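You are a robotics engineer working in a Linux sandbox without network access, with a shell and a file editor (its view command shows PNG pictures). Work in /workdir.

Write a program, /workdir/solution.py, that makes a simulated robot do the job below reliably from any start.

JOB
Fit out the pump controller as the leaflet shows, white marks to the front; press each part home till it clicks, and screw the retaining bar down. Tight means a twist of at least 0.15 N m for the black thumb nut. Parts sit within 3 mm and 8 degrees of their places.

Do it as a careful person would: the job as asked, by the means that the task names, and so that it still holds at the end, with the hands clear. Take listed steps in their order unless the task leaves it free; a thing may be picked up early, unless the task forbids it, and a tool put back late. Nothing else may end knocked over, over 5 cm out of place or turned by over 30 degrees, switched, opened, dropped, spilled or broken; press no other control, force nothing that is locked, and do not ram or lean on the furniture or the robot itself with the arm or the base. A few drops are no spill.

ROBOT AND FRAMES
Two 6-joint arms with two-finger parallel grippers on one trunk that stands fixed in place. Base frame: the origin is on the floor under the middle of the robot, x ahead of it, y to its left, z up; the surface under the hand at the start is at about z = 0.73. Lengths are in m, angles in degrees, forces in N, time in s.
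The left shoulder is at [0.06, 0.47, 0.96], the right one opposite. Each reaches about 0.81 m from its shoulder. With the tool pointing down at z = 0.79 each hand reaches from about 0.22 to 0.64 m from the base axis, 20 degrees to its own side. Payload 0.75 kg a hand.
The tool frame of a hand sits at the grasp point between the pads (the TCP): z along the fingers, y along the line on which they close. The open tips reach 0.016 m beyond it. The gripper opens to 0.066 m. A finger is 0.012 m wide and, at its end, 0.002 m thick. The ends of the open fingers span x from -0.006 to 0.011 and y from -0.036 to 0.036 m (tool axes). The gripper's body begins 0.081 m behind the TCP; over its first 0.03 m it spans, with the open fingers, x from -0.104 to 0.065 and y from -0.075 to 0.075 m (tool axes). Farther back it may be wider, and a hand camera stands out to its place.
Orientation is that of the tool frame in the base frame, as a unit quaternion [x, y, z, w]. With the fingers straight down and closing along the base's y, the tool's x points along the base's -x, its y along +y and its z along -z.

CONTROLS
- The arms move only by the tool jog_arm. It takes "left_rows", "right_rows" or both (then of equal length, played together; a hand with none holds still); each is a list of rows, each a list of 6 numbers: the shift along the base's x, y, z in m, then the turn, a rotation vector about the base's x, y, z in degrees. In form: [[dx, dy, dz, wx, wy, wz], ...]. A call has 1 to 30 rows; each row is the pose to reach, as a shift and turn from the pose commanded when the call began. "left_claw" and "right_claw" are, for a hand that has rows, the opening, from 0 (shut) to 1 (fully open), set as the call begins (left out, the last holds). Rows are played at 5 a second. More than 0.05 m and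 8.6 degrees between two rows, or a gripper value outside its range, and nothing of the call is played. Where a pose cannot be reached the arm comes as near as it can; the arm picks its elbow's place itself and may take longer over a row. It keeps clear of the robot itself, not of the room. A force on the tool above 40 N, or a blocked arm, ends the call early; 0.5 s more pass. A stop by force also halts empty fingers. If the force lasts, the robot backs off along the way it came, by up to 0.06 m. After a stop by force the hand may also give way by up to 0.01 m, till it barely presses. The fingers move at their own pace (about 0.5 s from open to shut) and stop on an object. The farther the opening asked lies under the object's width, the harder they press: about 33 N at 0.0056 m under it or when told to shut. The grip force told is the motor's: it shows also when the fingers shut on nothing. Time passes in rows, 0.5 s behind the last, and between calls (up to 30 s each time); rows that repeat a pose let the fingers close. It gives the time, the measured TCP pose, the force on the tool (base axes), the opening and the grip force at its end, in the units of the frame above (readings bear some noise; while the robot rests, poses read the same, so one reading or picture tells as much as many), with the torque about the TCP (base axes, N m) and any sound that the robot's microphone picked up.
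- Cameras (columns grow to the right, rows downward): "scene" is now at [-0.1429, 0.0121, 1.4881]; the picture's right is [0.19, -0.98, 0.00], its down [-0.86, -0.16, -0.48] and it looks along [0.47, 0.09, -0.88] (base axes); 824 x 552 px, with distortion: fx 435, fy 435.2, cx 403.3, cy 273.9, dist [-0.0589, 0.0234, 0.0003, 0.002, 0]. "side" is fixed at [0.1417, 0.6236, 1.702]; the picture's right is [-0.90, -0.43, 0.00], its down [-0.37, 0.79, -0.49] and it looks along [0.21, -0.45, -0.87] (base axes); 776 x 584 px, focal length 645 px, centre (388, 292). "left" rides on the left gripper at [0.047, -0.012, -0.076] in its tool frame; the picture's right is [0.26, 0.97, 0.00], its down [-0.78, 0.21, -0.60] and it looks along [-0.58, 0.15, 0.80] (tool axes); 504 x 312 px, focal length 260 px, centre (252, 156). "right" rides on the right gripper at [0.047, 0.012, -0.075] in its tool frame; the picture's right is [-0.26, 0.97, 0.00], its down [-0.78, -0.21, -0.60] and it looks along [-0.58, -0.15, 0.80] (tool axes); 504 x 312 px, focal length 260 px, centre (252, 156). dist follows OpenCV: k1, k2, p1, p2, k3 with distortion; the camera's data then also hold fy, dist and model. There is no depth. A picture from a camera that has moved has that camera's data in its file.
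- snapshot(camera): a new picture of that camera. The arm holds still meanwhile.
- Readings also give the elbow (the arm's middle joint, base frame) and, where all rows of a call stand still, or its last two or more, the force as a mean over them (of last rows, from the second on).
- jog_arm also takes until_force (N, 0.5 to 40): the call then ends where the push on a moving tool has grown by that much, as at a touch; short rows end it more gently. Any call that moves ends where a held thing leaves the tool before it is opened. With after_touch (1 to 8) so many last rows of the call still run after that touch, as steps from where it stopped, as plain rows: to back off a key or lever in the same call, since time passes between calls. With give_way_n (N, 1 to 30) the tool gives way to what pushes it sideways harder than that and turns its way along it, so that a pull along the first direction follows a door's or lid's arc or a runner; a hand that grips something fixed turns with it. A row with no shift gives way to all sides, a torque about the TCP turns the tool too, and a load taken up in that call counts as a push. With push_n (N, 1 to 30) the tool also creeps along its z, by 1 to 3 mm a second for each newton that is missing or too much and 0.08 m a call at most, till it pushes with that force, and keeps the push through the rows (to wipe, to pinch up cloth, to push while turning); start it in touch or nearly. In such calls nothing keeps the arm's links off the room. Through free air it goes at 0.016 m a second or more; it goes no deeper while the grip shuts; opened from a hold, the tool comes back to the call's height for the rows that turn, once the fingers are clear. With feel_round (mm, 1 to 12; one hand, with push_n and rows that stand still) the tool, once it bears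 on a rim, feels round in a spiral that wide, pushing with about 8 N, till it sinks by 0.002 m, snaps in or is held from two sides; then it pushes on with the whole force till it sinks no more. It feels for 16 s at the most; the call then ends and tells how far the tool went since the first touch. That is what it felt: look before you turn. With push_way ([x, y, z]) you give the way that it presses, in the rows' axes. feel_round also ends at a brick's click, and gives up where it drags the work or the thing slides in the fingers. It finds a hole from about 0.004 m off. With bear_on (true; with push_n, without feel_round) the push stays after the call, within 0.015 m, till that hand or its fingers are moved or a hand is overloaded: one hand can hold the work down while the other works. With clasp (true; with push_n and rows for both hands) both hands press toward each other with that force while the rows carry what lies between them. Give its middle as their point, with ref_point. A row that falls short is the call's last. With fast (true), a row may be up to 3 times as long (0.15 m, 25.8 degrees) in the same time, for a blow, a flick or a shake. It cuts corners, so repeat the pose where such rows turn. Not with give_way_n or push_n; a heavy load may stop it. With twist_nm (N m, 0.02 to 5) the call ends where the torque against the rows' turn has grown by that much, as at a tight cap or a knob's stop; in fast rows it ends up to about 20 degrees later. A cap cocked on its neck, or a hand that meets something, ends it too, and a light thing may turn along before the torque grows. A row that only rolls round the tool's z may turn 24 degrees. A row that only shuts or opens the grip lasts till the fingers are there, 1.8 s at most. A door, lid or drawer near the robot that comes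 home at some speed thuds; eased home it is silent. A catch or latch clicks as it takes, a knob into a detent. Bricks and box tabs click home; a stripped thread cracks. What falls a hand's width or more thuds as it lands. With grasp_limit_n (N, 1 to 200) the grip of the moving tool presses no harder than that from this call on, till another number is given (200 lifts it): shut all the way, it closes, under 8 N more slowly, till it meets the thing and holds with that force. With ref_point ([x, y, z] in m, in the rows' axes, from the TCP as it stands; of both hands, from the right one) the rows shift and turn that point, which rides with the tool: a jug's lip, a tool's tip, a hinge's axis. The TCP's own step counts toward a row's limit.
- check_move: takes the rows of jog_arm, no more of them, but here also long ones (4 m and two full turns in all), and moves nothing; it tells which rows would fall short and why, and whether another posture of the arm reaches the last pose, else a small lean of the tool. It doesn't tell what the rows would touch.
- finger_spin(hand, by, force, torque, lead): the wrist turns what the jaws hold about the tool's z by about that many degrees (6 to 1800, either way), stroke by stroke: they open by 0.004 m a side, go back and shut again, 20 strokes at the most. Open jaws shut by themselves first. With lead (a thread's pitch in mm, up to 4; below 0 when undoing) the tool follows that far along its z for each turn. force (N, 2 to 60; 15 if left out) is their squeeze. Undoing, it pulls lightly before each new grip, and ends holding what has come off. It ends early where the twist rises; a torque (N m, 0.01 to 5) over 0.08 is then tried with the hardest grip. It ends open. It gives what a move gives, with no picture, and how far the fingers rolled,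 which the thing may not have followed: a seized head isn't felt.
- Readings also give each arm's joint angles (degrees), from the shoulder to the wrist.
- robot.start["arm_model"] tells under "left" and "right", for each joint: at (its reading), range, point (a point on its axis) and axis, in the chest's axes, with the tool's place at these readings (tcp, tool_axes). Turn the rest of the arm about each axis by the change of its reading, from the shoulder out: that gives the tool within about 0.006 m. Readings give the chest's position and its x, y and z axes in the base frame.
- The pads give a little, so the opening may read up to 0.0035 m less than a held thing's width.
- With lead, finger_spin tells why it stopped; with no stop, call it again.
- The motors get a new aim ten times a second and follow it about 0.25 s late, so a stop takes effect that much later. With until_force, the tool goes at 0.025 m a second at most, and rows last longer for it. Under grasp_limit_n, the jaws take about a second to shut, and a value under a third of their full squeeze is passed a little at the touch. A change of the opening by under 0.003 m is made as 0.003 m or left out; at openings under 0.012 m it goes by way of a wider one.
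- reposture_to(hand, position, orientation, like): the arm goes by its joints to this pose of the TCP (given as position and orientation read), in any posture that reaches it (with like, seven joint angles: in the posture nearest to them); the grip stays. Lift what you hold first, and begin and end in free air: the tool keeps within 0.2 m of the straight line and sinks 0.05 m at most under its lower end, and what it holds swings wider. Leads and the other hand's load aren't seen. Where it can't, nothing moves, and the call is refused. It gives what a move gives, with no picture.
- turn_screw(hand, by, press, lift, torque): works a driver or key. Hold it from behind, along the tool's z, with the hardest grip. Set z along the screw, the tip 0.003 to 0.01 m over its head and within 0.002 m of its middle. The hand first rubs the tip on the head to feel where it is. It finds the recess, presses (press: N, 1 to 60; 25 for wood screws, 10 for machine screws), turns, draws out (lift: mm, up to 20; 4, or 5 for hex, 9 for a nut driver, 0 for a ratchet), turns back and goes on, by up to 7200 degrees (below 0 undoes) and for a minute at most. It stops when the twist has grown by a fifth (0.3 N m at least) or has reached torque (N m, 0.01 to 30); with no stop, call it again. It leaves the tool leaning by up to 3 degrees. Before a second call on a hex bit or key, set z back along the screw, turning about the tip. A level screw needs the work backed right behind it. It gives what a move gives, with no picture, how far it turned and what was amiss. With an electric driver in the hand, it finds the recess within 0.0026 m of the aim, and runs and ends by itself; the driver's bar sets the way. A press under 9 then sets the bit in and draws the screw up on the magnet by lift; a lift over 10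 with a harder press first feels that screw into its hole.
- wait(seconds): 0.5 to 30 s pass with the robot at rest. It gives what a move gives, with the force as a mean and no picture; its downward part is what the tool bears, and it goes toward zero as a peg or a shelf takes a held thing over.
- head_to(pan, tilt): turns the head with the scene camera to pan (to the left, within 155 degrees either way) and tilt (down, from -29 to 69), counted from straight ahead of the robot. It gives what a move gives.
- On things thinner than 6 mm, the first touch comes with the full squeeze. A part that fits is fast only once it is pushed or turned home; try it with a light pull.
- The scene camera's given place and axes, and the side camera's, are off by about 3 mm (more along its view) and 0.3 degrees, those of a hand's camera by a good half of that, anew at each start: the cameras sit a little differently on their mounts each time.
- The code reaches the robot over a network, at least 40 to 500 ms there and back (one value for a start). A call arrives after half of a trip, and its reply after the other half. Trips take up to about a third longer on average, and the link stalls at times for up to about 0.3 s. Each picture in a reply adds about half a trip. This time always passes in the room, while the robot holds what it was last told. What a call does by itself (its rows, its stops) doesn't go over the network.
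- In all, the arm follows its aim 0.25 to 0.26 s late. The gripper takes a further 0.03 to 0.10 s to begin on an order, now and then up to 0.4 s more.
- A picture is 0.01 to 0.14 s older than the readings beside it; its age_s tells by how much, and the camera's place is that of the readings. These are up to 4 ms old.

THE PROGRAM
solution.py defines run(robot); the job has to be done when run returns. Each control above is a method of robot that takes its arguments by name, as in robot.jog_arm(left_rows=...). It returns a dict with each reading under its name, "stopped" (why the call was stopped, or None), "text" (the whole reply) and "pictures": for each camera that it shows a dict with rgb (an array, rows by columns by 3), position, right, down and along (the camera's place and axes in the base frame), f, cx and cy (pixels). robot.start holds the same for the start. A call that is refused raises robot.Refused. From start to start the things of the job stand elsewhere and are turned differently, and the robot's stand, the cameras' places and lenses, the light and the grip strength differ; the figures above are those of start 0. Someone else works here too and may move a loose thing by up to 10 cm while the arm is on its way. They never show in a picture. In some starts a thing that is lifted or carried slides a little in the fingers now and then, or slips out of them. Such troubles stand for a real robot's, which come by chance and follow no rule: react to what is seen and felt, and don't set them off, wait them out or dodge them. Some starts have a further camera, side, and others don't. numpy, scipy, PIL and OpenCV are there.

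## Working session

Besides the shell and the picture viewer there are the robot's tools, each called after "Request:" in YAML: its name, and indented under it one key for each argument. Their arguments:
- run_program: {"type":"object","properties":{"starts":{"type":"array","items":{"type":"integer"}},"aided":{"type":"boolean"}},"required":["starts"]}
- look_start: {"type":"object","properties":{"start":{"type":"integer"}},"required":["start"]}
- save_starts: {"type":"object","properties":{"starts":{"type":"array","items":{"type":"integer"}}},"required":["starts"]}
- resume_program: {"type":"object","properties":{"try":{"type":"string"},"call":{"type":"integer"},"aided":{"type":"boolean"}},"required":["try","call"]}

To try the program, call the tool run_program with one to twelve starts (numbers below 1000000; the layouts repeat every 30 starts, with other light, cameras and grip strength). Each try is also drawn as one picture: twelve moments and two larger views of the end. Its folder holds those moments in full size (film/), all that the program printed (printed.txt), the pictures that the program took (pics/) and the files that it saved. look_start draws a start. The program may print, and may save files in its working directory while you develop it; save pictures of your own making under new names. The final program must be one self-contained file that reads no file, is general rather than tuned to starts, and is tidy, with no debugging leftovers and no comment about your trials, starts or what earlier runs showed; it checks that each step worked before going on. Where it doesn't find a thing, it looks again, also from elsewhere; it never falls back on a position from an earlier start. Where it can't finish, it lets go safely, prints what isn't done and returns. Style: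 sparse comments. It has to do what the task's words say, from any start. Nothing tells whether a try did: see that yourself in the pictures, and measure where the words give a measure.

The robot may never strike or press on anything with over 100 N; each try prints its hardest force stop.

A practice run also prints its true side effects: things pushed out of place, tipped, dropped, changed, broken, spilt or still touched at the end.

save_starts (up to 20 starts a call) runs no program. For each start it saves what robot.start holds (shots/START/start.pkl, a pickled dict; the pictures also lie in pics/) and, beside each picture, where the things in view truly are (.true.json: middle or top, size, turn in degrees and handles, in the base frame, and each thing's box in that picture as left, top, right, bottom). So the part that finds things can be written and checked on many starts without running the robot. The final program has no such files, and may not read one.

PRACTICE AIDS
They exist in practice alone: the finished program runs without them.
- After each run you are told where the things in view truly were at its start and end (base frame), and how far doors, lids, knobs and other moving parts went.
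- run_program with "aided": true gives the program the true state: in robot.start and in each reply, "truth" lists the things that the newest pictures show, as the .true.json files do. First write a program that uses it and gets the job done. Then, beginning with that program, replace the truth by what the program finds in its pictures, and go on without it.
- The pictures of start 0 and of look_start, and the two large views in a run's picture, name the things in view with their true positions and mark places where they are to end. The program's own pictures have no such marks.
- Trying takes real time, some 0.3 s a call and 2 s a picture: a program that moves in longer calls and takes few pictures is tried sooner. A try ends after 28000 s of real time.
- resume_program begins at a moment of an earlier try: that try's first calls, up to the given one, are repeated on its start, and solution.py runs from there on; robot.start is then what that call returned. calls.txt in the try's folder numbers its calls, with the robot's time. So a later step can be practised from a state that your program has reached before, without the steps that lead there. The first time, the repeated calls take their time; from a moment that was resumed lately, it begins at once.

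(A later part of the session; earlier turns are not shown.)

```bash
cd /workdir && cat src/parts.py src/find.py
```

```text
PAD_X, TIP = 3.8 * MM, 15.15 * MM
UPRIGHT, ON_FRONT, ON_BACK, ON_LEFT, ON_RIGHT, ON_TOP = np.eye(3), rot(Y, -90), rot(Y, 90), rot(X, -90), rot(X, 90), rot(X, 180)


class Kind:
    """A part's shape in its seated axes, the faces it may rest on with their oddness, and the ways to grip it."""

    def __init__(self, solids, centre, faces, grips, depths, yaws=np.arange(0, 360, 15), lift=.03, spare=.011, seat_tilt=22, likenesses=(0,),
                 entry=.0083, drop=0, racked=False, tips=((0, 0, -8.3),), flips=(X, Y, Z)):
        self.model, self.centre, self.faces, self.yaws = Model(solids), np.array(centre) * MM, faces, yaws
        self.lift, self.spare, self.seat_tilt, self.likenesses = lift, spare, seat_tilt, pose(R=rot(Z, likenesses))
        liking = np.array([3 if R is UPRIGHT else odd == 0 for R, odd in faces])
        self.liking = liking / liking.sum()
        self.skin = self.model.skin(6)
        self.top = Z * self.model.high[:, 2].max()
        self.radius = norm(self.skin - self.centre).max()
        self.flips = [pose(self.centre + .002 * Z, rot(axis, 180)) @ pose(-self.centre - .002 * Z) for axis in flips]
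        self.highest = .007 if racked else entry - .001
        self.grips, self.depths, self.entry, self.drop, self.racked, self.tips = grips, depths, entry, drop, racked, np.array(tips) * MM

    def holds(self):
        """Tool poses in the part's axes, with the width gripped and a cost for each."""
        poses, widths, costs = [], [], []
        for axis, point, width, cost in self.grips:
            side, angle, depth = grid([-1, 1], np.arange(0, 360, 5), np.arange(len(self.depths)))
            y, z = np.outer(side, axis), rot(axis, angle) @ (X if axis is Z else -Z)
            T = pose(np.array(point) * MM, np.stack([np.cross(y, z), y, z], -1))
            T = T @ pose(np.outer(np.array(self.depths)[depth] * MM - TIP, Z) - PAD_X * X)
            free = self.model.distance(apply(T, hand_points((width + 4) * MM)), MM).min(-1) > 0
            poses += [T[free]]
            widths += [width * MM] * free.sum()
            costs += [cost + (depth[free] / (len(self.depths) - 1)) ** 2 * 2.5]
        return np.concatenate(poses), np.array(widths), np.concatenate(costs)

    def opening(self, width):
        return min(width + self.spare, OPEN)

    def resting(self, R, place):
        """Poses turned by R with the centre over a place and the lowest point at its height."""
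        corners = (self.model.corners - self.centre) @ np.swapaxes(R, -1, -2)
        return pose(place - R @ self.centre - corners[..., 2:].min(-2) * Z, R)


def plug_kind(colour):
    solids = [box(-7.7, 7.7, -15.35, 15.35, 0, 17.6, colour), prism(keyed(0, 0, 4, 9, 12.05), -8.3, 0, colour),
              box(-8.2, -4.4, -14.7, 14.7, 11.4, 17.95, (215, 215, 215))]
    solids += [prism(disc(2.1, y, 2.5, 6), 16.6, 18, (200, 200, 200)) for y in (-11.45, -3.8, 3.8, 11.45)]
    faces = [(ON_FRONT, 0), (UPRIGHT, .02), (ON_BACK, .04), (ON_TOP, .05), (ON_LEFT, .05), (ON_RIGHT, .05)]
    return Kind(solids, (0, 0, 7.5), faces, [(Y, (0, 0, 9.5), 31, 0), (X, (0, 0, 9.5), 16, .5), (Z, (0, 0, 4.8), 26, 6)], (7, 5, 3))


def card_kind(colour):
    solids = [box(-50, 50, -.9, .9, 8, 88, (35, 80, 50)), box(-36, 20, -.9, .9, 0, 8, (150, 120, 40), weight=.5),
              box(-30, 21.8, -6.8, 6.8, 84.5, 105.8, colour), box(-30.4, -20.8, -7.4, 7.4, 92.2, 106.8, WHITE)]
    grips = [(Y, (x, 0, 96), 14, cost) for x, cost in ((-4, 0), (-13, .5), (9, .5))] + [(X, (-4.4, 0, 99), 52, 6)]
    return Kind(solids, (-1, 0, 58), [(rot(X, 86.2), 0), (rot(X, -86.2), 0)], grips, (9, 6), lift=.075, entry=.0537, racked=True,
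                tips=[(-50, 0, 8), (50, 0, 8)], flips=[Z])


AMBER, STEEL = (185, 135, 60), (185, 185, 190)
RELAY = Kind([box(-10.2, 10.2, -13.75, 13.75, 5.1, 34.6, AMBER), box(-10.35, 10.35, -13.9, 13.9, 0, 5.1, BLACK),
              prism(keyed(0, 0, 6.1, 7, 10.1), -8.2, 0, METAL), box(-10.6, -5, -8, 8, 29, 35.2, WHITE, weight=.5)], (0, 0, 15),
             [(ON_FRONT, 0), (UPRIGHT, .02), (ON_BACK, .04), (ON_TOP, .05), (ON_LEFT, .05), (ON_RIGHT, .05)],
             [(Y, (0, 0, 18), 28, 0), (X, (0, 0, 18), 21, .5), (Z, (0, 0, 13.2), 43, 6)], (8, 5.5, 3))
FINS = [box(-19.1, 28.2, y - 1, y + 1, *z, colour, weight) for y in np.linspace(-18.25, 18.25, 7)
        for z, colour, weight in (((44.5, 54.75), (140, 140, 145), .08), ((54.75, 54.85), (210, 210, 212), .25))]
SUPPLY = Kind([box(-28.75, 28.75, -19.5, 19.5, 0, 44.5, STEEL), prism(keyed(0, 0, 20, 9, 12), -8.2, 0, BLACK),
               box(-29.5, -20.9, -12.2, 12.2, 29.9, 45.2, WHITE, weight=.7)] + FINS, (0, 0, 24),
              [(ON_LEFT, 0), (UPRIGHT, .02), (ON_RIGHT, .02), (ON_FRONT, .05), (ON_BACK, .05), (ON_TOP, .05)],
              [(Y, (0, 0, 25), 40, 0), (X, (0, 0, 25), 58, 1)], (10, 6, 3))
BAR = Kind([box(-9, 9, -102, 102, 0, 8, (215, 215, 220))] + [prism(disc(0, y, 3.2, 8), -.05, 8.05, BLACK) for y in (-92, 92)], (0, 0, 4),
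           [(UPRIGHT, 0), (ON_FRONT, .05)], [(X, (0, y, 4), 18, (y / 25) ** 2) for y in range(-64, 65, 16)], (4.5, 3), np.arange(0, 180, 5),
           spare=.005, seat_tilt=40, likenesses=(0, 180), entry=.02, drop=.006, tips=[(0, -92, 0), (0, 92, 0)], flips=())
NUT = Kind([prism(disc(0, 0, 11.3, 20), 0, 13.7, (55, 55, 58)), prism(disc(0, 0, 2.7, 8), -.05, 13.75, (10, 10, 10))], (0, 0, 7),
           [(UPRIGHT, 0)], [(rot(Z, a) @ Y, (0, 0, 8), 23, 0) for a in range(0, 180, 15)], (5, 3), np.zeros(1), spare=.009, seat_tilt=25,
           entry=.012, drop=.004, tips=[(0, 0, 0)], flips=())


class Thing:
    """A part, where it belongs and what is known of where it is."""

    def __init__(self, name, kind, look, seat, stands=()):
        self.name, self.kind, self.look, self.seat, self.stands = name, kind, look, pose(np.array(seat) * MM), stands
        self.pose, self.rough, self.merit, self.done = None, True, 0, False
        self.last_seen, self.ruled_out, self.stops, self.shunned, self.doubts = None, [], [], [], 0

    @property
    def centre(self):
        return apply(self.pose, self.kind.centre)


def kit():
    """The parts in the order of the leaflet."""
    rack = [pose(np.array([25, y, 0]) * MM, rot(Z, yaw)) for y in RACK_Y for yaw in (0, 180)]
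    return ([Thing(name + ' plug', plug_kind(colour), name, (-55, y, RIM)) for (name, colour), y in zip(PLUGS.items(), (-75, -135))]
            + [Thing(name + ' relay', RELAY, 'amber', (x, -142, RIM)) for name, x in (('rear', 52.2), ('front', 0))]
            + [Thing('supply module', SUPPLY, 'steel', (28.1, -80, RIM))]
            + [Thing(name + ' card', card_kind(colour), 'card', (0, SLOT_Y[name], 26), rack) for name, colour in CARDS.items()]
            + [Thing('retaining bar', BAR, 'bar', (38, 64, POST_TOP), [pose([-.105, .31, .0118])])]
            + [Thing(name + ' thumb nut', NUT, 'black', (x, y, POST_TOP + 8)) for name, (x, y) in zip(('left', 'right'), POSTS)])


TABLE_Z = .73


def find_frame(pic):
    """The frame's pose in the base frame and how well it fits, from a picture of the scene camera."""
    x, y = np.meshgrid(np.arange(.1, .9, .004), np.arange(-.7, .7, .004), indexing='ij')
    px = pic.pixels(apply(inv(pic.told), np.stack([x, y, x * 0 + TABLE_Z + .034], -1)))
    r, g, b = np.moveaxis(pic.sample(px, pic.rgb).astype('f4'), -1, 0)
    green = ((g > 1.25 * r + 4) & (g > 1.12 * b + 4) & pic.shows(px)).astype('f4')
    u, v = np.meshgrid(*[np.arange(-.2, .201, .004)] * 2, indexing='ij')
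    guesses = []
    for yaw in range(-45, 46, 5):
        out = (np.abs(np.stack([u, v], -1) @ rot(Z, yaw)[:2, :2]) - [.075, .165]).max(-1)
        match = cv2.filter2D(green, -1, (1. * (out < .02) - 2 * (out < .02) * (out > 0)).astype('f4'), borderType=cv2.BORDER_CONSTANT)
        guesses.append((match.max(), yaw, x.flat[match.argmax()], y.flat[match.argmax()]))
    fits = [best_fit(pic, [(FIXED, inv(pic.told) @ pose([x, y, TABLE_Z + .01], rot(Z, yaw)))], doubt([15, 15, 5], [.3, .3, 3]))
            for _, yaw, x, y in sorted(guesses)[-2:]]
    fit = max(fits, key=lambda f: f.score)
    T = pic.told @ fit.pose
    return pose(T[:3, 3], rot(Z, np.arctan2(T[1, 0], T[0, 0]) / DEG)), fit.score


def seen_from(camera, things):
    return [(model, inv(camera) @ T) for model, T in things]


class Map:
    """A placed picture seen from above, to find where it shows more than the known things."""
    CELL = 2 * MM

    def __init__(self, pic):
        x, y = np.meshgrid(np.arange(-.24, .21, self.CELL), np.arange(-.56, .56, self.CELL), indexing='ij')
        self.pic, self.points = pic, np.stack([x, y, x * 0 + .012], -1)
        q = apply(inv(pic.place), self.points)
        self.px = pic.pixels(q)
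        shown = pic.shows(self.px) & (q[..., 2] > .02)
        due = np.zeros(q.shape, 'f4')
        due[shown] = np.nan_to_num(np.vstack([trace([(pic.fixed, inv(pic.place))], rays)[1] for rays in np.array_split(unit(q[shown]), 8)]))
        tone = np.log(pic.sample(self.px, cv2.GaussianBlur(pic.rgb.astype('f4'), (0, 0), .7)) + 20) - pic.cast
        self.strange = shown * np.clip(norm(tone - np.log(due + 20)) / .5 - 1, 0, .3)
        for colour in BLUE, TABLE, GREEN:
            ground = cv2.erode(np.all(due == colour, -1).astype('u1'), np.ones((3, 3))) > 0
            if ground.any():
                off = tone - np.median(tone[ground], 0)
                around = np.where(ground[..., None], off, rng.normal(size=tone.shape) * .3)
                off -= (cv2.medianBlur(np.clip(around * 128 + 128, 0, 255).astype('u1'), 61) - 128.) / 128
                light = off.mean(-1)
                self.strange[ground] = np.clip(np.hypot(norm(off - light[..., None]) / .11, light / .28) - .6, 0, 1)[ground]
        self.strange[(np.abs(y - .064) < .11) & (np.abs(x - .03) < .11)] *= .3
        r, g, b = np.moveaxis(tone, -1, 0)
        green, amber, dark, pale = (np.clip(value + .5, 0, 1) for value in (
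            (g - np.maximum(r, b) - .18) / .15, (r - b - .6) / .25, (4.7 - tone.max(-1)) / .2, (.27 - np.abs(r - b - .03)) / .15))
        plain = pale * (1 - green)
        self.looks = {'green': (green, 9, .5), 'amber': (amber, 11, .3), 'grey': (plain * (1 - dark), 9, 1.2),
                      'steel': ((1 - green) * (1 - amber) * (1 - .3 * dark), 26, .2), 'black': (dark * plain, 8, 1.2),
                      'card': (1 - plain * (1 - dark), 38, .3), 'bar': (plain * (1 - dark), 60, 0)}

    def blobs(self, look, known, last_seen):
        """The likeliest places of a part with this look."""
        share, radius, apart = self.looks[look]
        share = share * self.strange
        for model, T in known:
            share = share * (self.pic.sample(self.px, self.pic.cover(model, inv(self.pic.place) @ T, 2).astype('u1')) == 0)
        inner, outer = (cv2.GaussianBlur(share.astype('f4'), (0, 0), k * radius * MM / self.CELL) for k in (.55, 1.4))
        match = (inner - apart * outer) * np.clip(1.2 - (np.abs(self.points[..., :2] - [-.03, 0]) - [.165, .44]).max(-1) / .1, .3, 1)
        tops = np.flatnonzero((match > .06) & (match == cv2.dilate(match, np.ones((radius + 1,) * 2))))
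        if last_seen is not None:
            match *= 1 + (norm(self.points - last_seen) < .12)
        return self.points.reshape(-1, 3)[tops[np.argsort(-match.flat[tops])]]


def colour_cast(pic, things):
    """How much brighter each colour of the picture is than that of the model, as a logarithm."""
    px = np.c_[tuple(grid(*[np.linspace(4, n - 5, 40) for n in pic.size]))]
    px = px[pic.shows(px)]
    due = trace(seen_from(pic.place, things), pic.rays(px))[1]
    ground = np.all(due == BLUE, 1) | np.all(due == GREEN, 1)
    return np.median(np.log((pic.sample(px, pic.rgb)[ground] + 20.) / (due[ground] + 20)), 0) if ground.sum() > 25 else np.zeros(3)


def at_centre(kind, T, shift, turn):
    """A covariance in a part's own axes from deviations along and about the board's axes at its centre."""
    return carried(inv(T) @ pose(apply(T, kind.centre)), doubt(shift, turn))


def grounded(pic, kind, T):
    """The pose moved along the line of sight until the part touches the fixed things."""
    poses = shifted(T, np.outer(np.arange(-15, 15, .25) * MM, unit(apply(T, kind.centre) - pic.place[:3, 3])))
    touching = pic.fixed.distance(apply(poses, kind.skin), MM).min(1) < -.1 * MM
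    return poses[touching.argmax() if touching.any() else -1]


def colour_match(pic, things):
    """How far the visible surfaces of the first thing have their colours, whatever the shading."""
    model, T = things[0]
    px = np.argwhere(pic.cover(model, T, 0) & ~pic.hidden)[:, ::-1]
    px = px[::len(px) // 900 + 1]
    _, due, _, thing = trace(things, pic.rays(px))
    px, due = px[thing == 0], due[thing == 0]
    if len(px) < 20:
        return 0
    off = np.log(pic.sample(px, pic.rgb) + 20.) - pic.cast - np.log(due + 20)
    light = off.mean(1)
    _, which, counts = np.unique(due, axis=0, return_inverse=True, return_counts=True)
    return np.average(np.exp(-.5 * (norm(off - light[:, None]) / .25) ** 2 - .5 * ((light + .15) / .5) ** 4), weights=counts[which.ravel()] ** -.6)


def part_fit(pic, kind, T, others, spread, spans=None, odd=0):
    """The fit of a part near a pose on the board, with a merit from its edges and its colours."""
    things = seen_from(pic.place, [(kind.model, T)] + others)
    fit = Fit(pic, things, spread, spans=spans) if spans else best_fit(pic, things, spread)
    fit.on_board, fit.colour = pic.place @ fit.pose, colour_match(pic, [(kind.model, fit.pose)] + things[1:])
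    sunk = -pic.fixed.distance(apply(fit.on_board, kind.skin), MM).min() / MM
    fit.merit = fit.score + .5 * fit.colour - .003 * fit.surprise - odd - .04 * np.clip(sunk - 1, 0, 5)
    return fit


def rest_fit(pic, kind, T, others, lean_odd=.04):
    """The fit of a part near a pose: standing in the rack, lying as flat as that, or leaning on something."""
    def fit_near(T, spread, *options):
        return part_fit(pic, kind, T, others, spread + carried(inv(T), pic.spread), *options)

    if kind.racked and T[2, 2] > .9:
        return fit_near(T, doubt([2, .6, .5], [2, .5, .8]))
    flat = fit_near(T, at_centre(kind, T, [3, 3, .3], [.5, .5, 10]), (7, 4, 2.5, 2))
    T = grounded(pic, kind, fit_near(T, at_centre(kind, T, 3, [7, 7, 10]), (7, 4, 2.5)).on_board)
    return max(flat, fit_near(T, at_centre(kind, T, [2, 2, .3], 4), (3, 2), lean_odd), key=lambda f: f.merit)


def flipped_fits(pic, kind, T, others):
    """The fits of a part that lies as T does, but the other way round."""
    return [part_fit(pic, kind, S, others, at_centre(kind, S, [2.5, 2.5, .5], [1, 1, 3]) + carried(inv(S), pic.spread))
            for S in (T @ flip for flip in kind.flips)
            for S in [shifted(S, Z * (apply(T, kind.model.corners)[:, 2].min() - apply(S, kind.model.corners)[:, 2].min()))]]


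def locate(pic, kind, point, others):
    """The best fit of a part that is seen about at a point, in any of its resting poses."""
    camera = inv(pic.place)
    place = np.r_[point[:2], max(.5 - GROUND.cast(np.r_[point[:2], .5], -Z[None])[0][0], -.01)]
    blur = float(np.clip(np.round(.0018 * pic.f[0] / norm(apply(camera, place))), 2, 4))
    shifts = np.c_[tuple(grid(*[np.arange(-7, 8) * np.clip(kind.radius / 15, .002, .004)] * 2, [0]))]
    guesses = []
    for R, odd in kind.faces:
        poses = kind.resting(rot(Z, kind.yaws) @ R, place)
        sight = pic.place[:3, 3] - place
        for T in shifted(poses, sight * [1, 1, 0] * (apply(poses[0], kind.centre)[2] - point[2]) / sight[2]):
            edges = Outline(pic, seen_from(pic.place, [(kind.model, T), (GROUND, pose())]), most=60)
            if len(edges.px) > 20:
                px = pic.pixels(apply(camera @ T, edges.points)[:, None] + shifts @ camera[:3, :3].T)
                step = edges.across[:, None] * blur
                r = edges.response(pic.sample(px + step, pic.blurred(blur)) - pic.sample(px - step, pic.blurred(blur)))
                score = edges.weights @ np.where(pic.shows(px), r / (r + 25), .15) / edges.weights.sum()
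                guesses.append((score.max() - odd / 2, odd, shifted(T, shifts[score.argmax()])))
    fits = [(rest_fit(pic, kind, T, others), odd) for _, odd, T in sorted(guesses, key=lambda g: -g[0])[:10]]
    return max(fits, key=lambda f: f[0].merit - f[1], default=[None])[0]


def read_rack(pic, cards):
    """Gives each card the place in the rack, and the way round, whose colours suit it best."""
    stands = cards[0].stands
    suits = np.array([[max(colour_match(pic, seen_from(pic.place, [(card.kind.model, T @ pose(R=rot(X, lean))), (FIXED, pose())]
                                                       + [(card.kind.model, S) for S in stands[::2] if gap_between(S, T)[0] > 1]))
                           for lean in (-1.5, 1.5)) for T in stands] for card in cards]).reshape(len(cards), -1, 2)
    for card, slot in zip(*linear_sum_assignment(-suits.max(2))):
        cards[card].pose = stands[2 * slot + suits[card, slot].argmax()]
```

```bash
cd /workdir && cat src/base.py src/plan.py
```

```text
PARK = {'left': pose([.27, .44, 1.08], DOWN), 'right': pose([.25, -.56, 1.08], DOWN)}
BODY = Model([box(-300, 193, -700, 700, 600, 848, BLACK)] + [prism(disc(60, y, 128, 8), 848, 995, BLACK) for y in (-470, 470)], 500)
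AROUND = Model([box(210, 450, 0, 460, -10, 260, WHITE), box(205, 450, -310, 0, -10, 125, WHITE, 0),
                box(215, 450, -700, -310, -10, 50, WHITE, 0), box(-600, 600, 600, 700, -10, 900, WHITE, 0)])
LEANS = np.unique((lambda az, lean, roll: rot(Z, az) @ rot(Y, lean) @ rot(Z, roll - az) @ DOWN)(
    *grid(np.arange(0, 360, 30), [0, 15, 30, 45], np.arange(0, 360, 22.5))).round(9), axis=0)


def steep(T):
    """Low where the hand's camera looks straight down."""
    return 100 * (T[:, :3, :3] @ unit([-.3, 0, 1]))[:, 2]


class Bench:
    """The two arms and what is known of the things on the board."""

    def __init__(self, robot):
        self.robot, self.base, self.things = robot, pose(), kit()
        self.arms = {hand: Arm(robot, hand) for hand in HANDS}
        self.busy = None
        self.frame, self.frame_doubt, self.fixed = pose(), np.zeros((6, 6)), FIXED

    def known(self, but=None):
        return [(t.kind.model, t.pose) for t in self.things if t.pose is not None and t is not but]

    def scenery(self, but=None):
        held = [(arm.thing.kind.model, arm.tool @ arm.grasp) for arm in self.arms.values() if arm.thing not in (None, but)]
        return [(self.fixed, pose())] + self.known(but) + held

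    def room(self, but=None):
        return Room([(self.fixed, pose()), (AROUND, pose()), (BODY, self.base)] + self.known(but))

    def set_up(self):
        for hand, arm in self.arms.items():
            arm.reposture(solve(hand, PARK[hand]))
        for pan, tilt in (self.robot.start['head pan, tilt'], (0, 52), (25, 55), (-25, 55)):
            self.robot.head_to(pan=pan, tilt=tilt)
            frame, score = find_frame(Picture(self.robot.snapshot(camera='scene')['pictures']['scene']))
            if score > .4:
                break
        else:
            raise Trouble('the controller frame was not found')
        self.base = inv(frame)
        for hand, arm in self.arms.items():
            arm.sense = Sense(hand, self.base, arm.sense.mount)
        pic = self.overview()
        read_rack(pic, [t for t in self.things if t.look == 'card'])
        self.seek(pic, self.things)

    def overview(self):
        """A picture from the head, with both arms out of the way."""
        self.use(None)
        pic = Picture(self.robot.snapshot(camera='scene')['pictures']['scene'])
        fit = best_fit(pic, [(self.fixed, inv(self.base @ pic.told))], carried(self.base @ pic.told, doubt(4, .4)))
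        pic.place, pic.spread, pic.fixed = inv(fit.pose), doubt(.5, .1), self.fixed
        pic.hidden = pic.cover(BODY, inv(pic.place) @ shifted(self.base, [-.013, 0, -.013]), 0)
        pic.cast = colour_cast(pic, self.scenery())
        return pic

    def use(self, arm):
        """Parks the other arm; at its first use an arm takes its bearings from the frame."""
        if self.busy not in (None, arm):
            self.busy.travel(self.base @ PARK[self.busy.hand], self.room())
        self.busy = arm
        if arm and len(arm.sense.seen) < 2:
            side = 1 if arm.hand == 'left' else -1
            for point, distance in ((-.04, .14 * side, .05), .15), ((-.06, .17 * side, .03), .11):
                self.view(arm, np.array(point), distance, margin=.025)
                self.look(arm)

    def look(self, arm):
        """A picture from the hand, placed on the board by the fixed things that it shows."""
        pic = arm.snap()
        for _ in range(2):
            if self.frame_doubt[0, 0] > (.45 * MM) ** 2:
                self.follow_frame(pic)
            fit = best_fit(pic, seen_from(pic.place, self.scenery()), pic.spread)
            if fit.score > .36 or fit.length < 600 or self.frame_doubt[0, 0] > (6 * MM) ** 2:
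                break
            self.doubt_frame(6)
        pic.placed = fit.score > .42 and fit.length > 250 and fit.surprise < 25
        if pic.placed:
            arm.sense.learn(arm.q, inv(fit.measured), fit.noise)
            pic.place, pic.spread = arm.tool @ arm.sense.mount, inv(inv(pic.spread) + fit.knowledge)
        pic.fit, pic.fixed, pic.cast = fit, self.fixed, colour_cast(pic, self.scenery())
        return pic

    def doubt_frame(self, mm):
        """The frame stands loose on the board, and a push may shift it."""
        self.frame_doubt = self.frame_doubt + doubt([mm, mm, 0], [0, 0, .3 * mm])

    def follow_frame(self, pic):
        frame, rest = (FRAME, self.frame), self.scenery()[1:]
        place, spread = pic.place, pic.spread
        fit = best_fit(pic, seen_from(place, [(BOARD, pose()), frame] + rest), spread)
        if fit.score > .45 and fit.length > 150 and fit.surprise < 12:
            place, spread = inv(fit.pose), inv(inv(spread) + fit.knowledge)
        spread = carried(inv(self.frame), spread) + self.frame_doubt
        fit = best_fit(pic, seen_from(place, [frame, (BOARD, pose())] + rest), spread, keep=3)
        self.frame_fit = fit
        if fit.score > .42 and fit.length > 250:
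            gain = self.frame_doubt @ inv(spread + fit.noise)
            move = self.frame @ screw(gain @ unscrew(inv(self.frame) @ place @ fit.measured)) @ inv(self.frame)
            self.frame, self.frame_doubt = move @ self.frame, self.frame_doubt - gain @ self.frame_doubt
            self.fixed = fixed_model(self.frame)
            for thing in self.things:
                thing.seat = move @ thing.seat
                if thing.done:
                    thing.pose = thing.seat

    def view(self, arm, point, distance, wish=steep, margin=.012):
        """Goes to where the hand's camera sees a point between the finger tips."""
        T = pose(point - distance * (LEANS @ [-.15, 0, 1]), LEANS)
        T = T[arm.slack(T) > 3]
        cost = np.abs(arm.sense.joints(T) - arm.q).max(1) / DEG * .3 + wish(T)
        self.go_to_any(arm, T[np.argsort(cost)], self.room(), margin)

    def go_to_any(self, arm, goals, room, margin):
        """Goes to the first of some poses that is free and has a free way to it."""
        free = (goal for some in np.array_split(goals, len(goals) // 20 + 1) if len(some)
                for goal in some[arm.clearance(some, room, load=arm.load, within=margin + MM) > margin])
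        for goal in itertools.islice(free, 4):
            with contextlib.suppress(Trouble):
                arm.travel(goal, room)
                return goal
        raise Trouble('the %s hand cannot get there' % arm.hand)

    def nearest_arm(self, point):
        """The arm in use, unless the other is much nearer."""
        return min(self.arms.values(), key=lambda arm: max(norm(apply(self.base, SHOULDER[arm.hand]) - point), .62) - .02 * (arm is self.busy))

    def seek(self, pic, things):
        """Gives the missing ones of these things a rough pose if the picture shows them."""
        plan = Map(pic)
        for thing in sorted((t for t in things if t.pose is None), key=lambda t: (t.look == 'grey', -t.kind.radius)):
            def is_new(point):
                return all(norm((point - q)[:2]) > .015 for q in thing.ruled_out + [t.centre for t in self.things if t.pose is not None])

            fits = [rest_fit(pic, thing.kind, T, self.scenery()) for T in thing.stands if is_new(apply(T, thing.kind.centre))]
            fits = [fit for fit in fits if fit.merit > .6]
            for point in [p for p in plan.blobs(thing.look, self.known(), thing.last_seen) if is_new(p)][:4]:
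                if max([fit.merit for fit in fits], default=0) < .85:
                    fits += [fit for fit in [locate(pic, thing.kind, point, self.scenery())] if fit and fit.merit > .68]
            if fits:
                thing.pose, thing.rough = max(fits, key=lambda f: f.merit).on_board, True

    def confirm(self, pic, thing, least=.62):
        """Fits a thing anew in a near picture; tells whether it is there. A flat view that shows a change leaves it rough."""
        kind, T, others = thing.kind, thing.pose, self.scenery(thing)
        flat = unit(thing.centre - pic.place[:3, 3])[2] > -.65 and not thing.rough
        on_stand = any(gap_between(T, S)[0] < 4 for S in thing.stands)
        stay = part_fit(pic, kind, T, others, at_centre(kind, T, [1.5, 1.5, .4], [.7, .7, 3]) + carried(inv(T), pic.spread))
        trust = .15 * (1 + thing.doubts) if flat else .04 * (not thing.rough or on_stand)

        def best(*fits):
            return max(filter(None, fits), key=lambda f: f.merit + trust * (f is stay))

        fit = best(stay, rest_fit(pic, kind, T, others))
        if not on_stand and (thing.rough or fit.merit < thing.merit - .15):
            fit = best(fit, locate(pic, kind, thing.centre, others))
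        if not flat:
            fit = best(fit, *flipped_fits(pic, kind, fit.on_board, others))
        self.last_fit = fit
        stays = fit is stay and trust and min(fit.score - .28, fit.merit - .5) > -.1 * thing.doubts * flat
        if flat and not stays:
            thing.pose, thing.rough, thing.doubts = fit.on_board if fit.merit > least else T, True, thing.doubts + 1
        elif stays or (fit.merit > least and fit.score > .3):
            thing.pose, thing.rough, thing.merit = fit.on_board, False, fit.merit
        else:
            return False
        return True

    def inspect(self, thing, least):
        """Looks at a roughly known thing from near by, and at others in the same picture."""
        arm = self.nearest_arm(thing.centre)
        self.use(arm)
        self.view(arm, thing.centre, .06 + 1.1 * thing.kind.radius)
        pic = self.look(arm)
        for other in self.things:
            if other is not thing and other.pose is not None and other.rough and not other.stands:
                q = apply(inv(pic.place) @ other.pose, other.kind.skin)
                if norm(q).max() < .2 and pic.shows(pic.pixels(q)).all():
                    self.confirm(pic, other, .85)
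        self.check(pic, thing, least)

    def check(self, pic, thing, least=.62):
        """Tells whether a thing is surely about where it was; if it is gone, seeks it in the rest of the picture."""
        if self.confirm(pic, thing, least):
            return not thing.rough
        self.rule_out(thing)
        self.seek(pic, [thing])
        return False

    def rule_out(self, thing):
        if thing.rough:
            thing.ruled_out.append(thing.centre)
        if not thing.rough or thing.doubts:
            thing.last_seen = thing.centre * [1, 1, 0]
        thing.pose = None

    def pursue(self, thing, pic, least):
        """Inspects the places where a thing may be, by what is known or by a picture; tells whether it was found."""
        for _ in range(5):
            if thing.pose is None and pic:
                self.seek(pic, [thing])
            if thing.pose is None or not thing.rough:
                break
            try:
                self.inspect(thing, least)
            except Trouble:
                self.rule_out(thing)
        return thing.pose is not None and not thing.rough

    def look_over(self, point):
        """A picture of the board round a point from a hand, or of all of it from the head."""
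        if point is None:
            return self.overview()
        arm = self.nearest_arm(point)
        self.use(arm)
        with contextlib.suppress(Trouble):
            self.view(arm, point, .18)
            arm.claw(OPEN)
            return self.look(arm)

    def find(self, thing):
        """Makes sure where a thing is, looking from the head and from the hands as needed."""
        lookouts = [np.array([x, y, 0]) for y in np.arange(-.42, .43, .12) for x in (-.15, -.04, .08)]
        if thing.last_seen is not None:
            lookouts.sort(key=lambda point: norm(point - thing.last_seen))
        for least, points in (.75, [None]), (.62, [None] + lookouts):
            thing.ruled_out = []
            if self.pursue(thing, None, least) or any(self.pursue(thing, self.look_over(point), least) for point in points):
                thing.ruled_out = []
                return
        raise Trouble('the %s was not found' % thing.name)


BACK_OFF, REGRASP = .045, 5


class Planner:
    """Chooses holds and places to set a thing down, so that it gets from where it is to its seat."""

    def __init__(self, bench, thing):
        self.thing, self.kind, self.room, self.arms = thing, thing.kind, bench.room(thing), list(bench.arms.values())
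        self.holds, self.widths, self.costs = self.kind.holds
        self.holder = next((arm for arm in self.arms if arm.thing is thing), None)
        if self.holder:
            self.holds = np.concatenate([self.holds, [inv(self.holder.grasp)]])
            self.widths, self.costs = np.r_[self.widths, self.holder.width], np.r_[self.costs, 0]

    def places(self, count):
        """Free poses in which the thing can rest."""
        stands = np.reshape([T for T in self.thing.stands if self.room.clearance(apply(T, self.kind.centre)[None]) > .003], (-1, 4, 4))
        if self.thing.look == 'card':
            return stands
        R = np.array([R for R, _ in self.kind.faces])[rng.choice(len(self.kind.faces), 8 * count, p=self.kind.liking)]
        T = self.kind.resting(rot(Z, rng.uniform(0, 360, len(R))) @ R, rng.uniform([-.165, -.41, 0], [.11, .41, 0], (len(R), 3)))
        T = np.concatenate([np.reshape(self.thing.stops, (-1, 4, 4)), T])
        T = T[np.all(np.abs(apply(T, self.kind.model.corners)[..., :2] - [-.03, 0]) < [.16, .435], (1, 2))]
        shadow = apply(T, self.kind.skin[::3]) * [1.15, 1.15, 0] - apply(T, self.kind.centre[None]) * [.15, .15, 0]
        return np.concatenate([stands, T[self.room.headroom(shadow, 1)[0] > -MM][:count]])

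    def rate(self, P, useful, usual_tilt):
        """What each hold of each arm costs at some poses of the thing."""
        costs = np.full((len(P), 2, len(self.holds)), np.inf, 'f4')
        tilt = np.arccos(np.clip(-P[:, 2, :3] @ self.holds[:, :3, 2].T, -1, 1)) / DEG
        for width in np.unique(self.widths):
            pairs = np.argwhere((tilt < 62) & (self.widths == width) & useful)
            points = hand_points(self.kind.opening(width), *EDGES).astype('f4')
            for some in np.array_split(pairs, len(pairs) // 3000 + 1):
                T = P[some[:, 0]] @ self.holds[some[:, 1]]
                near, wide = self.room.headroom(apply(T.astype('f4'), points), 0, 1)
                free = (near > 1.2 * MM) & (self.room.headroom(apply(T, np.outer([-.14, -.2], Z)), 2)[0] > .035)
                (i, j), T = some[free].T, T[free]
                cost = 3 * MM / near[free] + 1.5 * (wide[free] < MM) + self.costs[j] / 2 + (tilt[i, j] / usual_tilt) ** 2
                for k, arm in enumerate(self.arms):
                    slack = arm.slack(np.stack([T, shifted(T, -BACK_OFF * T[:, :3, 2]), shifted(T, self.kind.lift * Z)])).min(0)
                    failed = sum((norm((T - S)[:, :3, 3]) < .04) & (np.sum(T[:, :3, :3] * S[:3, :3], (1, 2)) > 2.8)
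                                 for which, S in self.thing.shunned if which is arm)
                    costs[i, k, j] = np.where(slack > 1, cost + 8 / (np.abs(slack) + 1) + 2 * failed, np.inf)
        return costs

    def next_step(self):
        """The arm, its hold and its width, the pose to bring the thing to, and whether that is the seat."""
        goals = self.thing.seat @ self.kind.likenesses
        first, last = self.rate((pose() if self.holder else self.thing.pose)[None], True, 50), self.rate(shifted(goals, Z * self.kind.drop), True, self.kind.seat_tilt)
        if self.holder:
            first[:] = np.inf
            first[0, self.arms.index(self.holder), -1] = 0
        useful = np.isfinite(np.concatenate([first, last])).any((0, 1))
        for count, holds, enough in (0, useful, 7), (1200, useful, 17), (1500, True, np.inf):
            P = np.concatenate([[pose()], goals, self.places(count)])
            costs = np.concatenate([first, last, self.rate(P[1 + len(goals):], holds, 50)])
            if self.holder:
                costs[:, 1 - self.arms.index(self.holder), -1] = np.inf
            total, rows, columns = cheapest(costs.reshape(len(P), -1), 1 + len(goals))
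            self.report = count, total, [(p <= len(goals), P[p]) for p in rows], columns, 0
            if total < enough:
                self.thing.stops = P[rows[:-1]]
                arm, hold = divmod(columns[0], len(self.holds))
                return self.arms[arm], self.holds[hold], self.widths[hold], P[rows[0]], rows[0] <= len(goals)
        raise Trouble('no way was found to bring the %s to its place' % self.thing.name)


def cheapest(costs, spots):
    """The cheapest way from row 0 to one of the rows before `spots`, setting down three times at most: cost, rows, columns."""
    best, holding, stages = (np.inf, [], []), costs[0], []
    for regrasps in range(4 if len(costs) > spots else 1):
        stages.append((holding, (holding + costs).min(1)))
        p = 1 + stages[-1][1][1:spots].argmin()
        if stages[-1][1][p] < best[0]:
            rows, columns = [p], []
            for k in range(regrasps, -1, -1):
                columns.insert(0, (stages[k][0] + costs[rows[0]]).argmin())
                if k:
                    rows.insert(0, spots + (stages[k - 1][1][spots:] + costs[spots:, columns[0]]).argmin())
            best = stages[-1][1][p], rows, columns
        holding = (stages[-1][1][spots:, None] + costs[spots:]).min(0, initial=np.inf) + REGRASP
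    return best
```

```bash
cd /workdir && cat src/work.py src/fit.py src/nuts.py src/main.py
```

```text
class Handler(Bench):
    """Picks things up and sets them down."""

    def way_out(self, arm, T, thing, gap):
        """The direction in which the hand gets clear of a thing: back along the fingers, or more upright where that is not free."""
        ways = unit(np.outer([0, .5, 1.5, 50], Z) - T[:3, 2])
        poses, room = shifted(T, ways[:, None] * np.linspace(.2, 1, 5)[:, None] * BACK_OFF), self.room(thing)
        free = np.minimum(arm.clearance(poses, room, gap).min(1), arm.clearance(poses[:, -1], room, max(gap, .05)))
        return ways[np.argmax(np.minimum(free, .004) - .002 * (arm.slack(poses[:, -1]) < 0))]

    def pick(self, arm, thing, hold, width):
        """Grips and lifts a thing; where it is not as expected, only what is known of it changes."""
        self.use(arm)
        planned, gap = thing.pose, thing.kind.opening(width)
        way = self.way_out(arm, planned @ hold, thing, gap)
        arm.travel(shifted(planned @ hold, way * BACK_OFF), self.room(), max(gap, .05))
        if not self.check(self.look(arm), thing):
            return
        if gap_between(planned @ hold, thing.pose @ hold)[0] > 6 or gap_between(planned, thing.pose)[1] > 6:
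            return
        T = thing.pose @ hold
        arm.glide(shifted(T, way * .022), claw=gap)
        arm.settle(shifted(T, way * .022), 1.5, 2)
        stopped = arm.glide(T, step=6)
        if not stopped:
            arm.settle(T, 1.5, 1)
            off = unscrew(inv(T) @ arm.tool)
            arm.claw(0, grasp_limit_n=200)
        if stopped or not -5 * MM < arm.gap - width < 1.5 * MM:
            self.let_go(arm, thing, gap)
            thing.rough = True
            thing.shunned.append((arm, T))
            return
        arm.thing, arm.grasp, arm.width = thing, inv(hold @ screw(off * [1, 0, 1, 0, 1, 0])), width
        thing.pose, thing.doubts = None, 0
        arm.glide(shifted(arm.tool, Z * thing.kind.lift))
        self.study(arm, thing.kind.flips)

    def study(self, arm, flips=()):
        """Measures how the thing sits in the fingers; tells by how far (mm) it has moved in them."""
        thing, before = arm.thing, arm.grasp
        pic = self.look(arm)
        if arm.gap < arm.width - 7 * MM:
            arm.thing, thing.last_seen = None, arm.tool[:3, 3] * [1, 1, 0]
            raise Lost()

        def fit_near(grasp, shift, turn, *options):
            spread = carried(inv(grasp) @ pose([PAD_X, 0, .01]), doubt(shift, turn))
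            return part_fit(pic, thing.kind, pic.place @ inv(arm.sense.mount) @ grasp, self.scenery(thing), spread, *options)

        firm, loose = fit_near(before, [.6, .4, .6], [.7, .8, .7], (5, 3, 2)), fit_near(before, [4, .5, 4], [2, 9, 2])
        fit = firm if firm.score - .003 * firm.surprise > loose.score - .05 else loose
        for flipped in [fit_near(arm.sense.mount @ fit.pose @ flip, [2.5, .5, 2.5], [2, 3, 2]) for flip in flips]:
            if flipped.merit > max(fit.merit, loose.merit) + .06:
                fit = flipped
        self.last_fit, self.both = fit, (firm, loose)
        arm.grasp = arm.sense.mount @ fit.pose
        if thing.kind is NUT:  # its knurled outline tells its distance less well than the height at which it was gripped
            sight = unit((arm.grasp - arm.sense.mount)[:3, 3])
            arm.grasp = shifted(arm.grasp, sight * np.clip((before - arm.grasp)[2, 3] / sight[2], -.004, .004))
        return norm(apply(arm.grasp, thing.kind.model.corners) - apply(before, thing.kind.model.corners)).max() / MM

    def release(self, arm, thing, gap, distance):
        arm.claw(gap)
        if arm.thing:
            arm.thing, thing.pose = None, arm.tool @ arm.grasp
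        arm.glide(shifted(arm.tool, self.way_out(arm, arm.tool, thing, gap) * distance))

    def let_go(self, arm, thing, gap):
        """Opens the fingers, backs off and looks where the thing is now."""
        self.release(arm, thing, gap, BACK_OFF)
        self.check(self.look(arm), thing)

    def set_down(self, arm, P):
        thing = arm.thing
        arm.travel(shifted(P, Z * thing.kind.lift) @ inv(arm.grasp), self.room())
        if self.study(arm) > 3:
            return
        T = P @ inv(arm.grasp)
        arm.glide(shifted(T, Z * .005))
        arm.settle(shifted(T, Z * .005), 1.2, 2)
        if arm.glide(shifted(T, -Z * .0015), step=2.5) or (arm.tool - T)[2, 3] > .004:
            arm.glide(shifted(T, Z * thing.kind.lift))
            thing.stops = []
            thing.shunned.append((arm, T))
            return
        self.let_go(arm, thing, thing.kind.opening(arm.width))


def swung(point, x, y, roll, pitch):
    """A turn (degrees) about a point, with a level shift (mm)."""
    return pose(point + np.array([x, y, 0]) * MM, rot(X, roll) @ rot(Y, pitch)) @ pose(-point)


@contextlib.contextmanager
def shunning(arm, thing, T):
    """Notes a tool pose as one to avoid if the arm has trouble getting there."""
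    try:
        yield
    except Trouble:
        thing.shunned.append((arm, T))
        raise


class Fitter(Handler):
    """Puts the parts in their places."""

    def fetch(self, thing):
        """Takes a thing, regripping it as needed, and holds it over its seat; gives the arm."""
        for _ in range(25):
            if not any(arm.thing for arm in self.arms.values()):
                self.find(thing)
            arm, hold, width, P, is_seat = Planner(self, thing).next_step()
            with contextlib.suppress(Lost), shunning(arm, thing, (P if arm.thing else thing.pose) @ hold):
                if not arm.thing:
                    self.pick(arm, thing, hold, width)
                elif not is_seat:
                    self.set_down(arm, P)
                else:
                    thing.seat = P
                    arm.travel(self.over(arm, thing.kind.entry + .018), self.room())
                    if self.study(arm) < 3:
                        return arm
        raise Trouble('the %s could not be taken to its place' % thing.name)

    def over(self, arm, height, offset=pose()):
        """The tool's pose that holds the thing this high over its seat."""
        return shifted(arm.thing.seat @ offset, Z * height) @ inv(arm.grasp)

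    def height(self, arm):
        tips = arm.thing.kind.tips
        return (apply(arm.tool @ arm.grasp, tips) - apply(arm.thing.seat, tips))[:, 2].max()

    def aside(self, arm):
        tips = arm.thing.kind.tips
        return norm((apply(arm.tool @ arm.grasp, tips) - apply(arm.thing.seat, tips))[:, :2]).max()

    def line_up(self, arm, height, offset=pose(), within=.5):
        """Holds the thing over its seat, as exactly as the camera tells."""
        arm.glide(self.over(arm, height, offset))
        for _ in range(4):
            self.study(arm)
            before = arm.reply
            arm.settle(self.over(arm, height, offset), within, 2, apply(arm.grasp, arm.thing.kind.tips))
            if arm.reply is before:
                return

    def bear(self, arm, force):
        """Presses the held thing straight down, righting it about its tip."""
        seat, tip = arm.thing.seat, arm.thing.kind.tips.mean(0)
        upright = shifted(seat, apply(arm.tool @ arm.grasp, tip) - apply(seat, tip))
        return arm.bear(upright @ inv(arm.grasp), force, apply(arm.grasp, tip))

    def into_socket(self, arm, offset):
        """Brings a plug's tip into its socket and pushes it down; tells whether it is in."""
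        entry = arm.thing.kind.entry
        self.line_up(arm, entry + .003, offset)
        arm.glide(self.over(arm, entry - .004, offset), step=2)
        self.bear(arm, 8)
        for reach in 2, 1.5:
            if self.height(arm) > entry - .0033 and not arm.clicks:
                self.doubt_frame(2)
                arm.feel(reach, 12)
                self.bear(arm, 18)
        if self.height(arm) < entry - .0033:
            self.push(arm)
        self.bear(arm, 0)
        self.study(arm)
        return arm.clicks or (self.height(arm) < entry - .0015 and self.aside(arm) < .0025)

    def into_slot(self, arm, offset):
        """Dips a card's front corner between the guides, rights the card against the front one and pushes it down."""
        entry, corner = arm.thing.kind.entry, arm.thing.kind.tips[0]
        self.line_up(arm, entry + .008, offset @ swung(corner, 3, 0, 0, -5), 1)
        steps = (-4, 3, -5), (-4.5, -2.3, -5), (-6, -2.3, -2.5), (-8, -2, 0), (-11, 0, 0)
        way = [self.over(arm, entry + z * MM, offset @ swung(corner, x, 0, 0, pitch)) for z, x, pitch in steps]
        arm.follow(arm.sense.joints(np.array(way)), step=2.5, turn=1)
        self.study(arm)
        if self.height(arm) > entry - .005:
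            return False
        for x, y, roll in (0, 0, 0), (-2, 1.5, 0), (0, 0, 1.5), (2, -1.5, 0), (0, 0, -1.5), (-3, 0, 1), (3, 0, -1), (0, 0, 0):
            offset = swung(Z * .035, x, y, roll, 0)
            arm.glide(self.over(arm, .012, offset), step=4)
            arm.glide(self.over(arm, 0, offset), step=2)
            self.push(arm)
            if arm.clicks or self.height(arm) < .0025:
                break
        self.bear(arm, 0)
        self.study(arm)
        return arm.clicks or self.height(arm) < .007

    def push(self, arm):
        """Pushes the held thing down, harder and harder, until it clicks."""
        force = 18
        self.doubt_frame(1)
        for _ in range(12):
            before = self.height(arm)
            if arm.clicks or force > (34 if before < .008 else 26) or self.bear(arm, force):
                break
            force += 8 * (before - self.height(arm) < .8 * MM)

    def rise(self, pic, thing):
        """How far a thing stands proud of its seat in a picture, or None if it is not on the seat."""
        fits = [part_fit(pic, thing.kind, T, self.scenery(thing), doubt([.3, .3, 1.5], [1.2, 1.2, .7]) + carried(inv(T), pic.spread), (4, 2.5, 2))
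                for T in shifted(thing.seat, np.outer(np.arange(0, thing.kind.highest, .002), Z))]
        fit = self.last_fit = max(fits, key=lambda f: f.score - .003 * f.surprise)
        return max((fit.on_board - thing.seat)[2, 3], 0) if fit.score > .35 else None

    def poke(self, arm, thing, forces):
        """Presses on a thing's top with the shut fingers."""
        top, tip = apply(thing.pose, thing.kind.top), np.array([PAD_X, 0, TIP])
        T = pose(top + Z * .025 - LEANS @ tip, LEANS)
        low = shifted(T, -Z * .032)
        T = T[(np.minimum(arm.slack(T), arm.slack(low)) > 2) & (arm.clearance(low, self.room(thing), 0) > .003)]
        arm.claw(0)
        over = self.go_to_any(arm, T[np.argsort(np.abs(arm.sense.joints(T) - arm.q).max(1) + 8 * T[:, 2, 2])], self.room(), .004)
        self.look(arm)
        arm.glide(shifted(over, -Z * .019))
        arm.settle(shifted(over, -Z * .019), 1, 2, tip[None])
        arm.glide(shifted(over, -Z * .026), step=2)
        self.doubt_frame(1)
        for force in forces:
            if arm.bear(shifted(over, Z * (arm.tool - over)[2, 3]), force, tip) or arm.clicks:
                break
        arm.glide(over, step=4)
        arm.claw(.05)
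        arm.settle(arm.tool, 0, 1)

    def press_home(self, arm, thing):
        """Makes sure that a thing that stands in its socket is home; tells whether it is."""
        for forces in (12, 24, 31, 36), (20, 34, 48), (20, 34, 60), None:
            pic = self.look(arm)
            rise = self.rise(pic, thing)
            if rise is None:
                self.view(arm, apply(thing.seat, thing.kind.centre), .08 + 1.1 * thing.kind.radius)
                pic = self.look(arm)
                rise = self.rise(pic, thing)
            if arm.clicks and (rise or 0) < .006:
                return True
            if rise is None or not forces:
                break
            thing.pose = shifted(thing.seat, Z * rise)
            self.poke(arm, thing, forces)
        if rise is None:
            self.check(pic, thing)
        return rise is not None and rise < .0012


PITCH, NUT_GAP = .0008, .023 + NUT.spare


class Finisher(Fitter):
    """Lays the bar on its posts and screws the thumb nuts down, in strokes of the whole hand round the stud."""

    def onto_studs(self, arm, offset):
        """Lowers the bar over both studs; tells whether both are in its holes."""
        self.line_up(arm, BAR.entry + .003, offset, .6)
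        for height in BAR.entry - .006, BAR.drop:
            arm.glide(self.over(arm, height, offset), step=1.5)
            self.study(arm)
            if self.height(arm) > min(BAR.entry - .003, height + .006):
                return False
        return True

    def lies_home(self, arm, bar):
        """Tells whether the bar lies on both posts, if need be after a nudge."""
        for nudged in False, True:
            pic = self.look(arm)
            rise = self.rise(pic, bar)
            if rise is not None and rise < .0025:
                return True
            if not nudged:
                self.poke(arm, bar, (8,))
        self.check(pic, bar)
        return False

    def round_stud(self, nut, hold, angles, heights):
        return shifted(nut.seat @ pose(R=rot(Z, angles)), np.multiply.outer(heights, Z)) @ hold

    def stroke(self, arm, nut, hold, lowest):
        """The longest clockwise run of angles through which the arm can turn a hold."""
        angles = np.arange(360, -360, -6.)
        low, high = (self.round_stud(nut, hold, angles, height) for height in (lowest, NUT.entry + .006))
        free = np.minimum(arm.slack(low), arm.slack(high)) > 2
        free[1:] &= np.abs(np.diff(arm.sense.joints(low), axis=0)).max(1) < 20 * DEG
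        if free.any():
            free[free] = arm.clearance(low[free], self.room(nut), NUT_GAP) > .0015
        ends = np.flatnonzero(np.diff(np.r_[0, free, 0])).reshape(-1, 2)
        return max((angles[a:b] for a, b in ends), key=len, default=angles[:0])

    def turn(self, arm, nut, hold, angles, heights, **options):
        return arm.follow(arm.sense.joints(self.round_stud(nut, hold, angles, heights)), turn=8, **options)

    def onto_stud(self, arm, offset):
        """Sets a nut on the stud's tip and turns it; tells whether it has sunk onto it."""
        nut = arm.thing
        angles = self.stroke(arm, nut, inv(arm.grasp), NUT.drop)[:30]
        if len(angles) < 2:
            angles = np.zeros(2)
        start = offset @ pose(R=rot(Z, angles[0]))
        arm.travel(self.over(arm, NUT.entry + .012, start), self.room())
        self.line_up(arm, NUT.entry + .003, start)
        self.doubt_frame(1)
        arm.glide(self.over(arm, NUT.drop, start), step=1.5)
        self.turn(arm, nut, inv(arm.grasp), angles, NUT.drop)
        return self.height(arm) < NUT.entry - .003

    def best_stroke(self, nut):
        """The arm, the hold and the angles that turn a nut best."""
        options = [(arm, hold, self.stroke(arm, nut, hold, 0), cost) for hold, _, cost in zip(*NUT.holds) for arm in self.arms.values()
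                   if hold[1, 1] > .999 and hold[2, 2] < -.45]
        arm, hold, angles, _ = max(options, key=lambda o: 20 * np.log(min(len(o[2]), 45) + .1) - 15 * np.arccos(-o[1][2, 2]) - 3 * o[3] + 2 * (o[0] is self.busy))
        if len(angles) < 4:
            raise Trouble('no hand can turn it')
        return arm, hold, angles

    def screw_down(self, arm, nut):
        """Turns a nut that stands on its stud until it is tight; tells whether it is."""
        arm, hold, angles = self.best_stroke(nut)
        self.use(arm)
        height, turned, seated = max((nut.pose - nut.seat)[2, 3], 0), 0, 0
        T = self.round_stud(nut, hold, angles[0], height)
        arm.travel(shifted(T, self.way_out(arm, T, nut, NUT_GAP) * .025), self.room(), NUT_GAP)
        while turned < 5000:
            height = self.rise(self.look(arm), nut)
            if height is None or height > NUT.entry - .002:
                self.check(self.look(arm), nut)
                return False
            T = self.round_stud(nut, hold, angles[0], height)
            arm.glide(T)
            arm.settle(T, 1, 2)
            if seated >= 2:
                return self.tighten(arm, nut, hold, angles, height)
            arm.claw(0, grasp_limit_n=12)
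            heights = np.maximum(height + PITCH * (angles - angles[0]) / 360, 0) - .5 * MM
            for some in np.array_split(np.arange(len(angles)), len(angles) // 15 + 1):
                stopped = self.turn(arm, nut, hold, angles[some], heights[some], twist_nm=.2)
                if stopped:
                    break
            seated += bool(stopped) or arm.twist > .15 or turned > 2600
            turned += angles[0] - angles[some[-1]]
            arm.claw(NUT_GAP)
            self.doubt_frame(.5)
            now = np.argmin(gap_between(self.round_stud(nut, hold, angles, 0), arm.tool)[1])
            self.turn(arm, nut, hold, angles[now::-1], heights[now] + MM)
        return False


class Job(Finisher):
    """The steps of the leaflet."""

    def install(self, thing):
        """Brings a thing to its seat and makes it fast there, trying again where that fails."""
        insert, fasten = {BAR: (self.onto_studs, self.lies_home), NUT: (self.onto_stud, self.screw_down)}.get(
            thing.kind, (self.into_slot if thing.kind.racked else self.into_socket, self.press_home))
        troubles = 0
        for attempt in range(14):
            try:
                arm = self.fetch(thing)
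                arm.clicks = 0
                if not insert(arm, pose(rng.normal(size=3) * [1, 1, 0] * .6 * MM * (attempt > 1))):
                    thing.shunned.append((arm, self.over(arm, 0)))
                    self.lift_off(arm)
                    continue
                self.release(arm, thing, thing.kind.opening(arm.width), .03)
                arm.settle(arm.tool, 0, 1)
                if fasten(arm, thing):
                    thing.pose, thing.done = thing.seat, True
                    return
            except Lost:
                pass
            except (Trouble, self.robot.Refused):
                troubles += 1
                if troubles > 4:
                    raise
                self.back_off()
        raise Trouble('the %s did not go in' % thing.name)

    def lift_off(self, arm):
        entry = arm.thing.kind.entry
        arm.glide(shifted(arm.tool, Z * (entry + .012 - min(self.height(arm), entry))), step=4)
        self.study(arm)

    def back_off(self):
        """Raises the hand in use a little."""
        if self.busy:
            self.busy.glide(shifted(self.busy.tool, Z * .03))

    def put_away(self, arm):
        """Sets the held thing down at a free place."""
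        planner = Planner(self, arm.thing)
        places = planner.places(600)
        costs = planner.rate(places, np.arange(len(planner.holds)) == len(planner.holds) - 1, 50)[:, planner.arms.index(arm), -1]
        for k in np.argsort(costs)[:5]:
            if arm.thing and np.isfinite(costs[k]):
                with contextlib.suppress(Trouble, Lost):
                    self.set_down(arm, places[k])

    def work(self):
        self.set_up()
        for thing in self.things:
            if not thing.stands:
                with contextlib.suppress(Trouble):
                    self.find(thing)
        for thing in self.things:
            self.install(thing)

    def clear_hands(self):
        if self.busy and self.busy.thing:
            self.put_away(self.busy)
        with contextlib.suppress(Trouble):
            self.use(None)
        self.back_off()


def run(robot):
    job = Job(robot)
    try:
        job.work()
    except (Trouble, robot.Refused) as trouble:
        print('Stopped: %s.' % trouble)
    job.clear_hands()
    left = [thing.name for thing in job.things if not thing.done]
    print('Not done: %s.' % ', '.join(left) if left else 'All parts are fitted and both nuts are tight.')
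```

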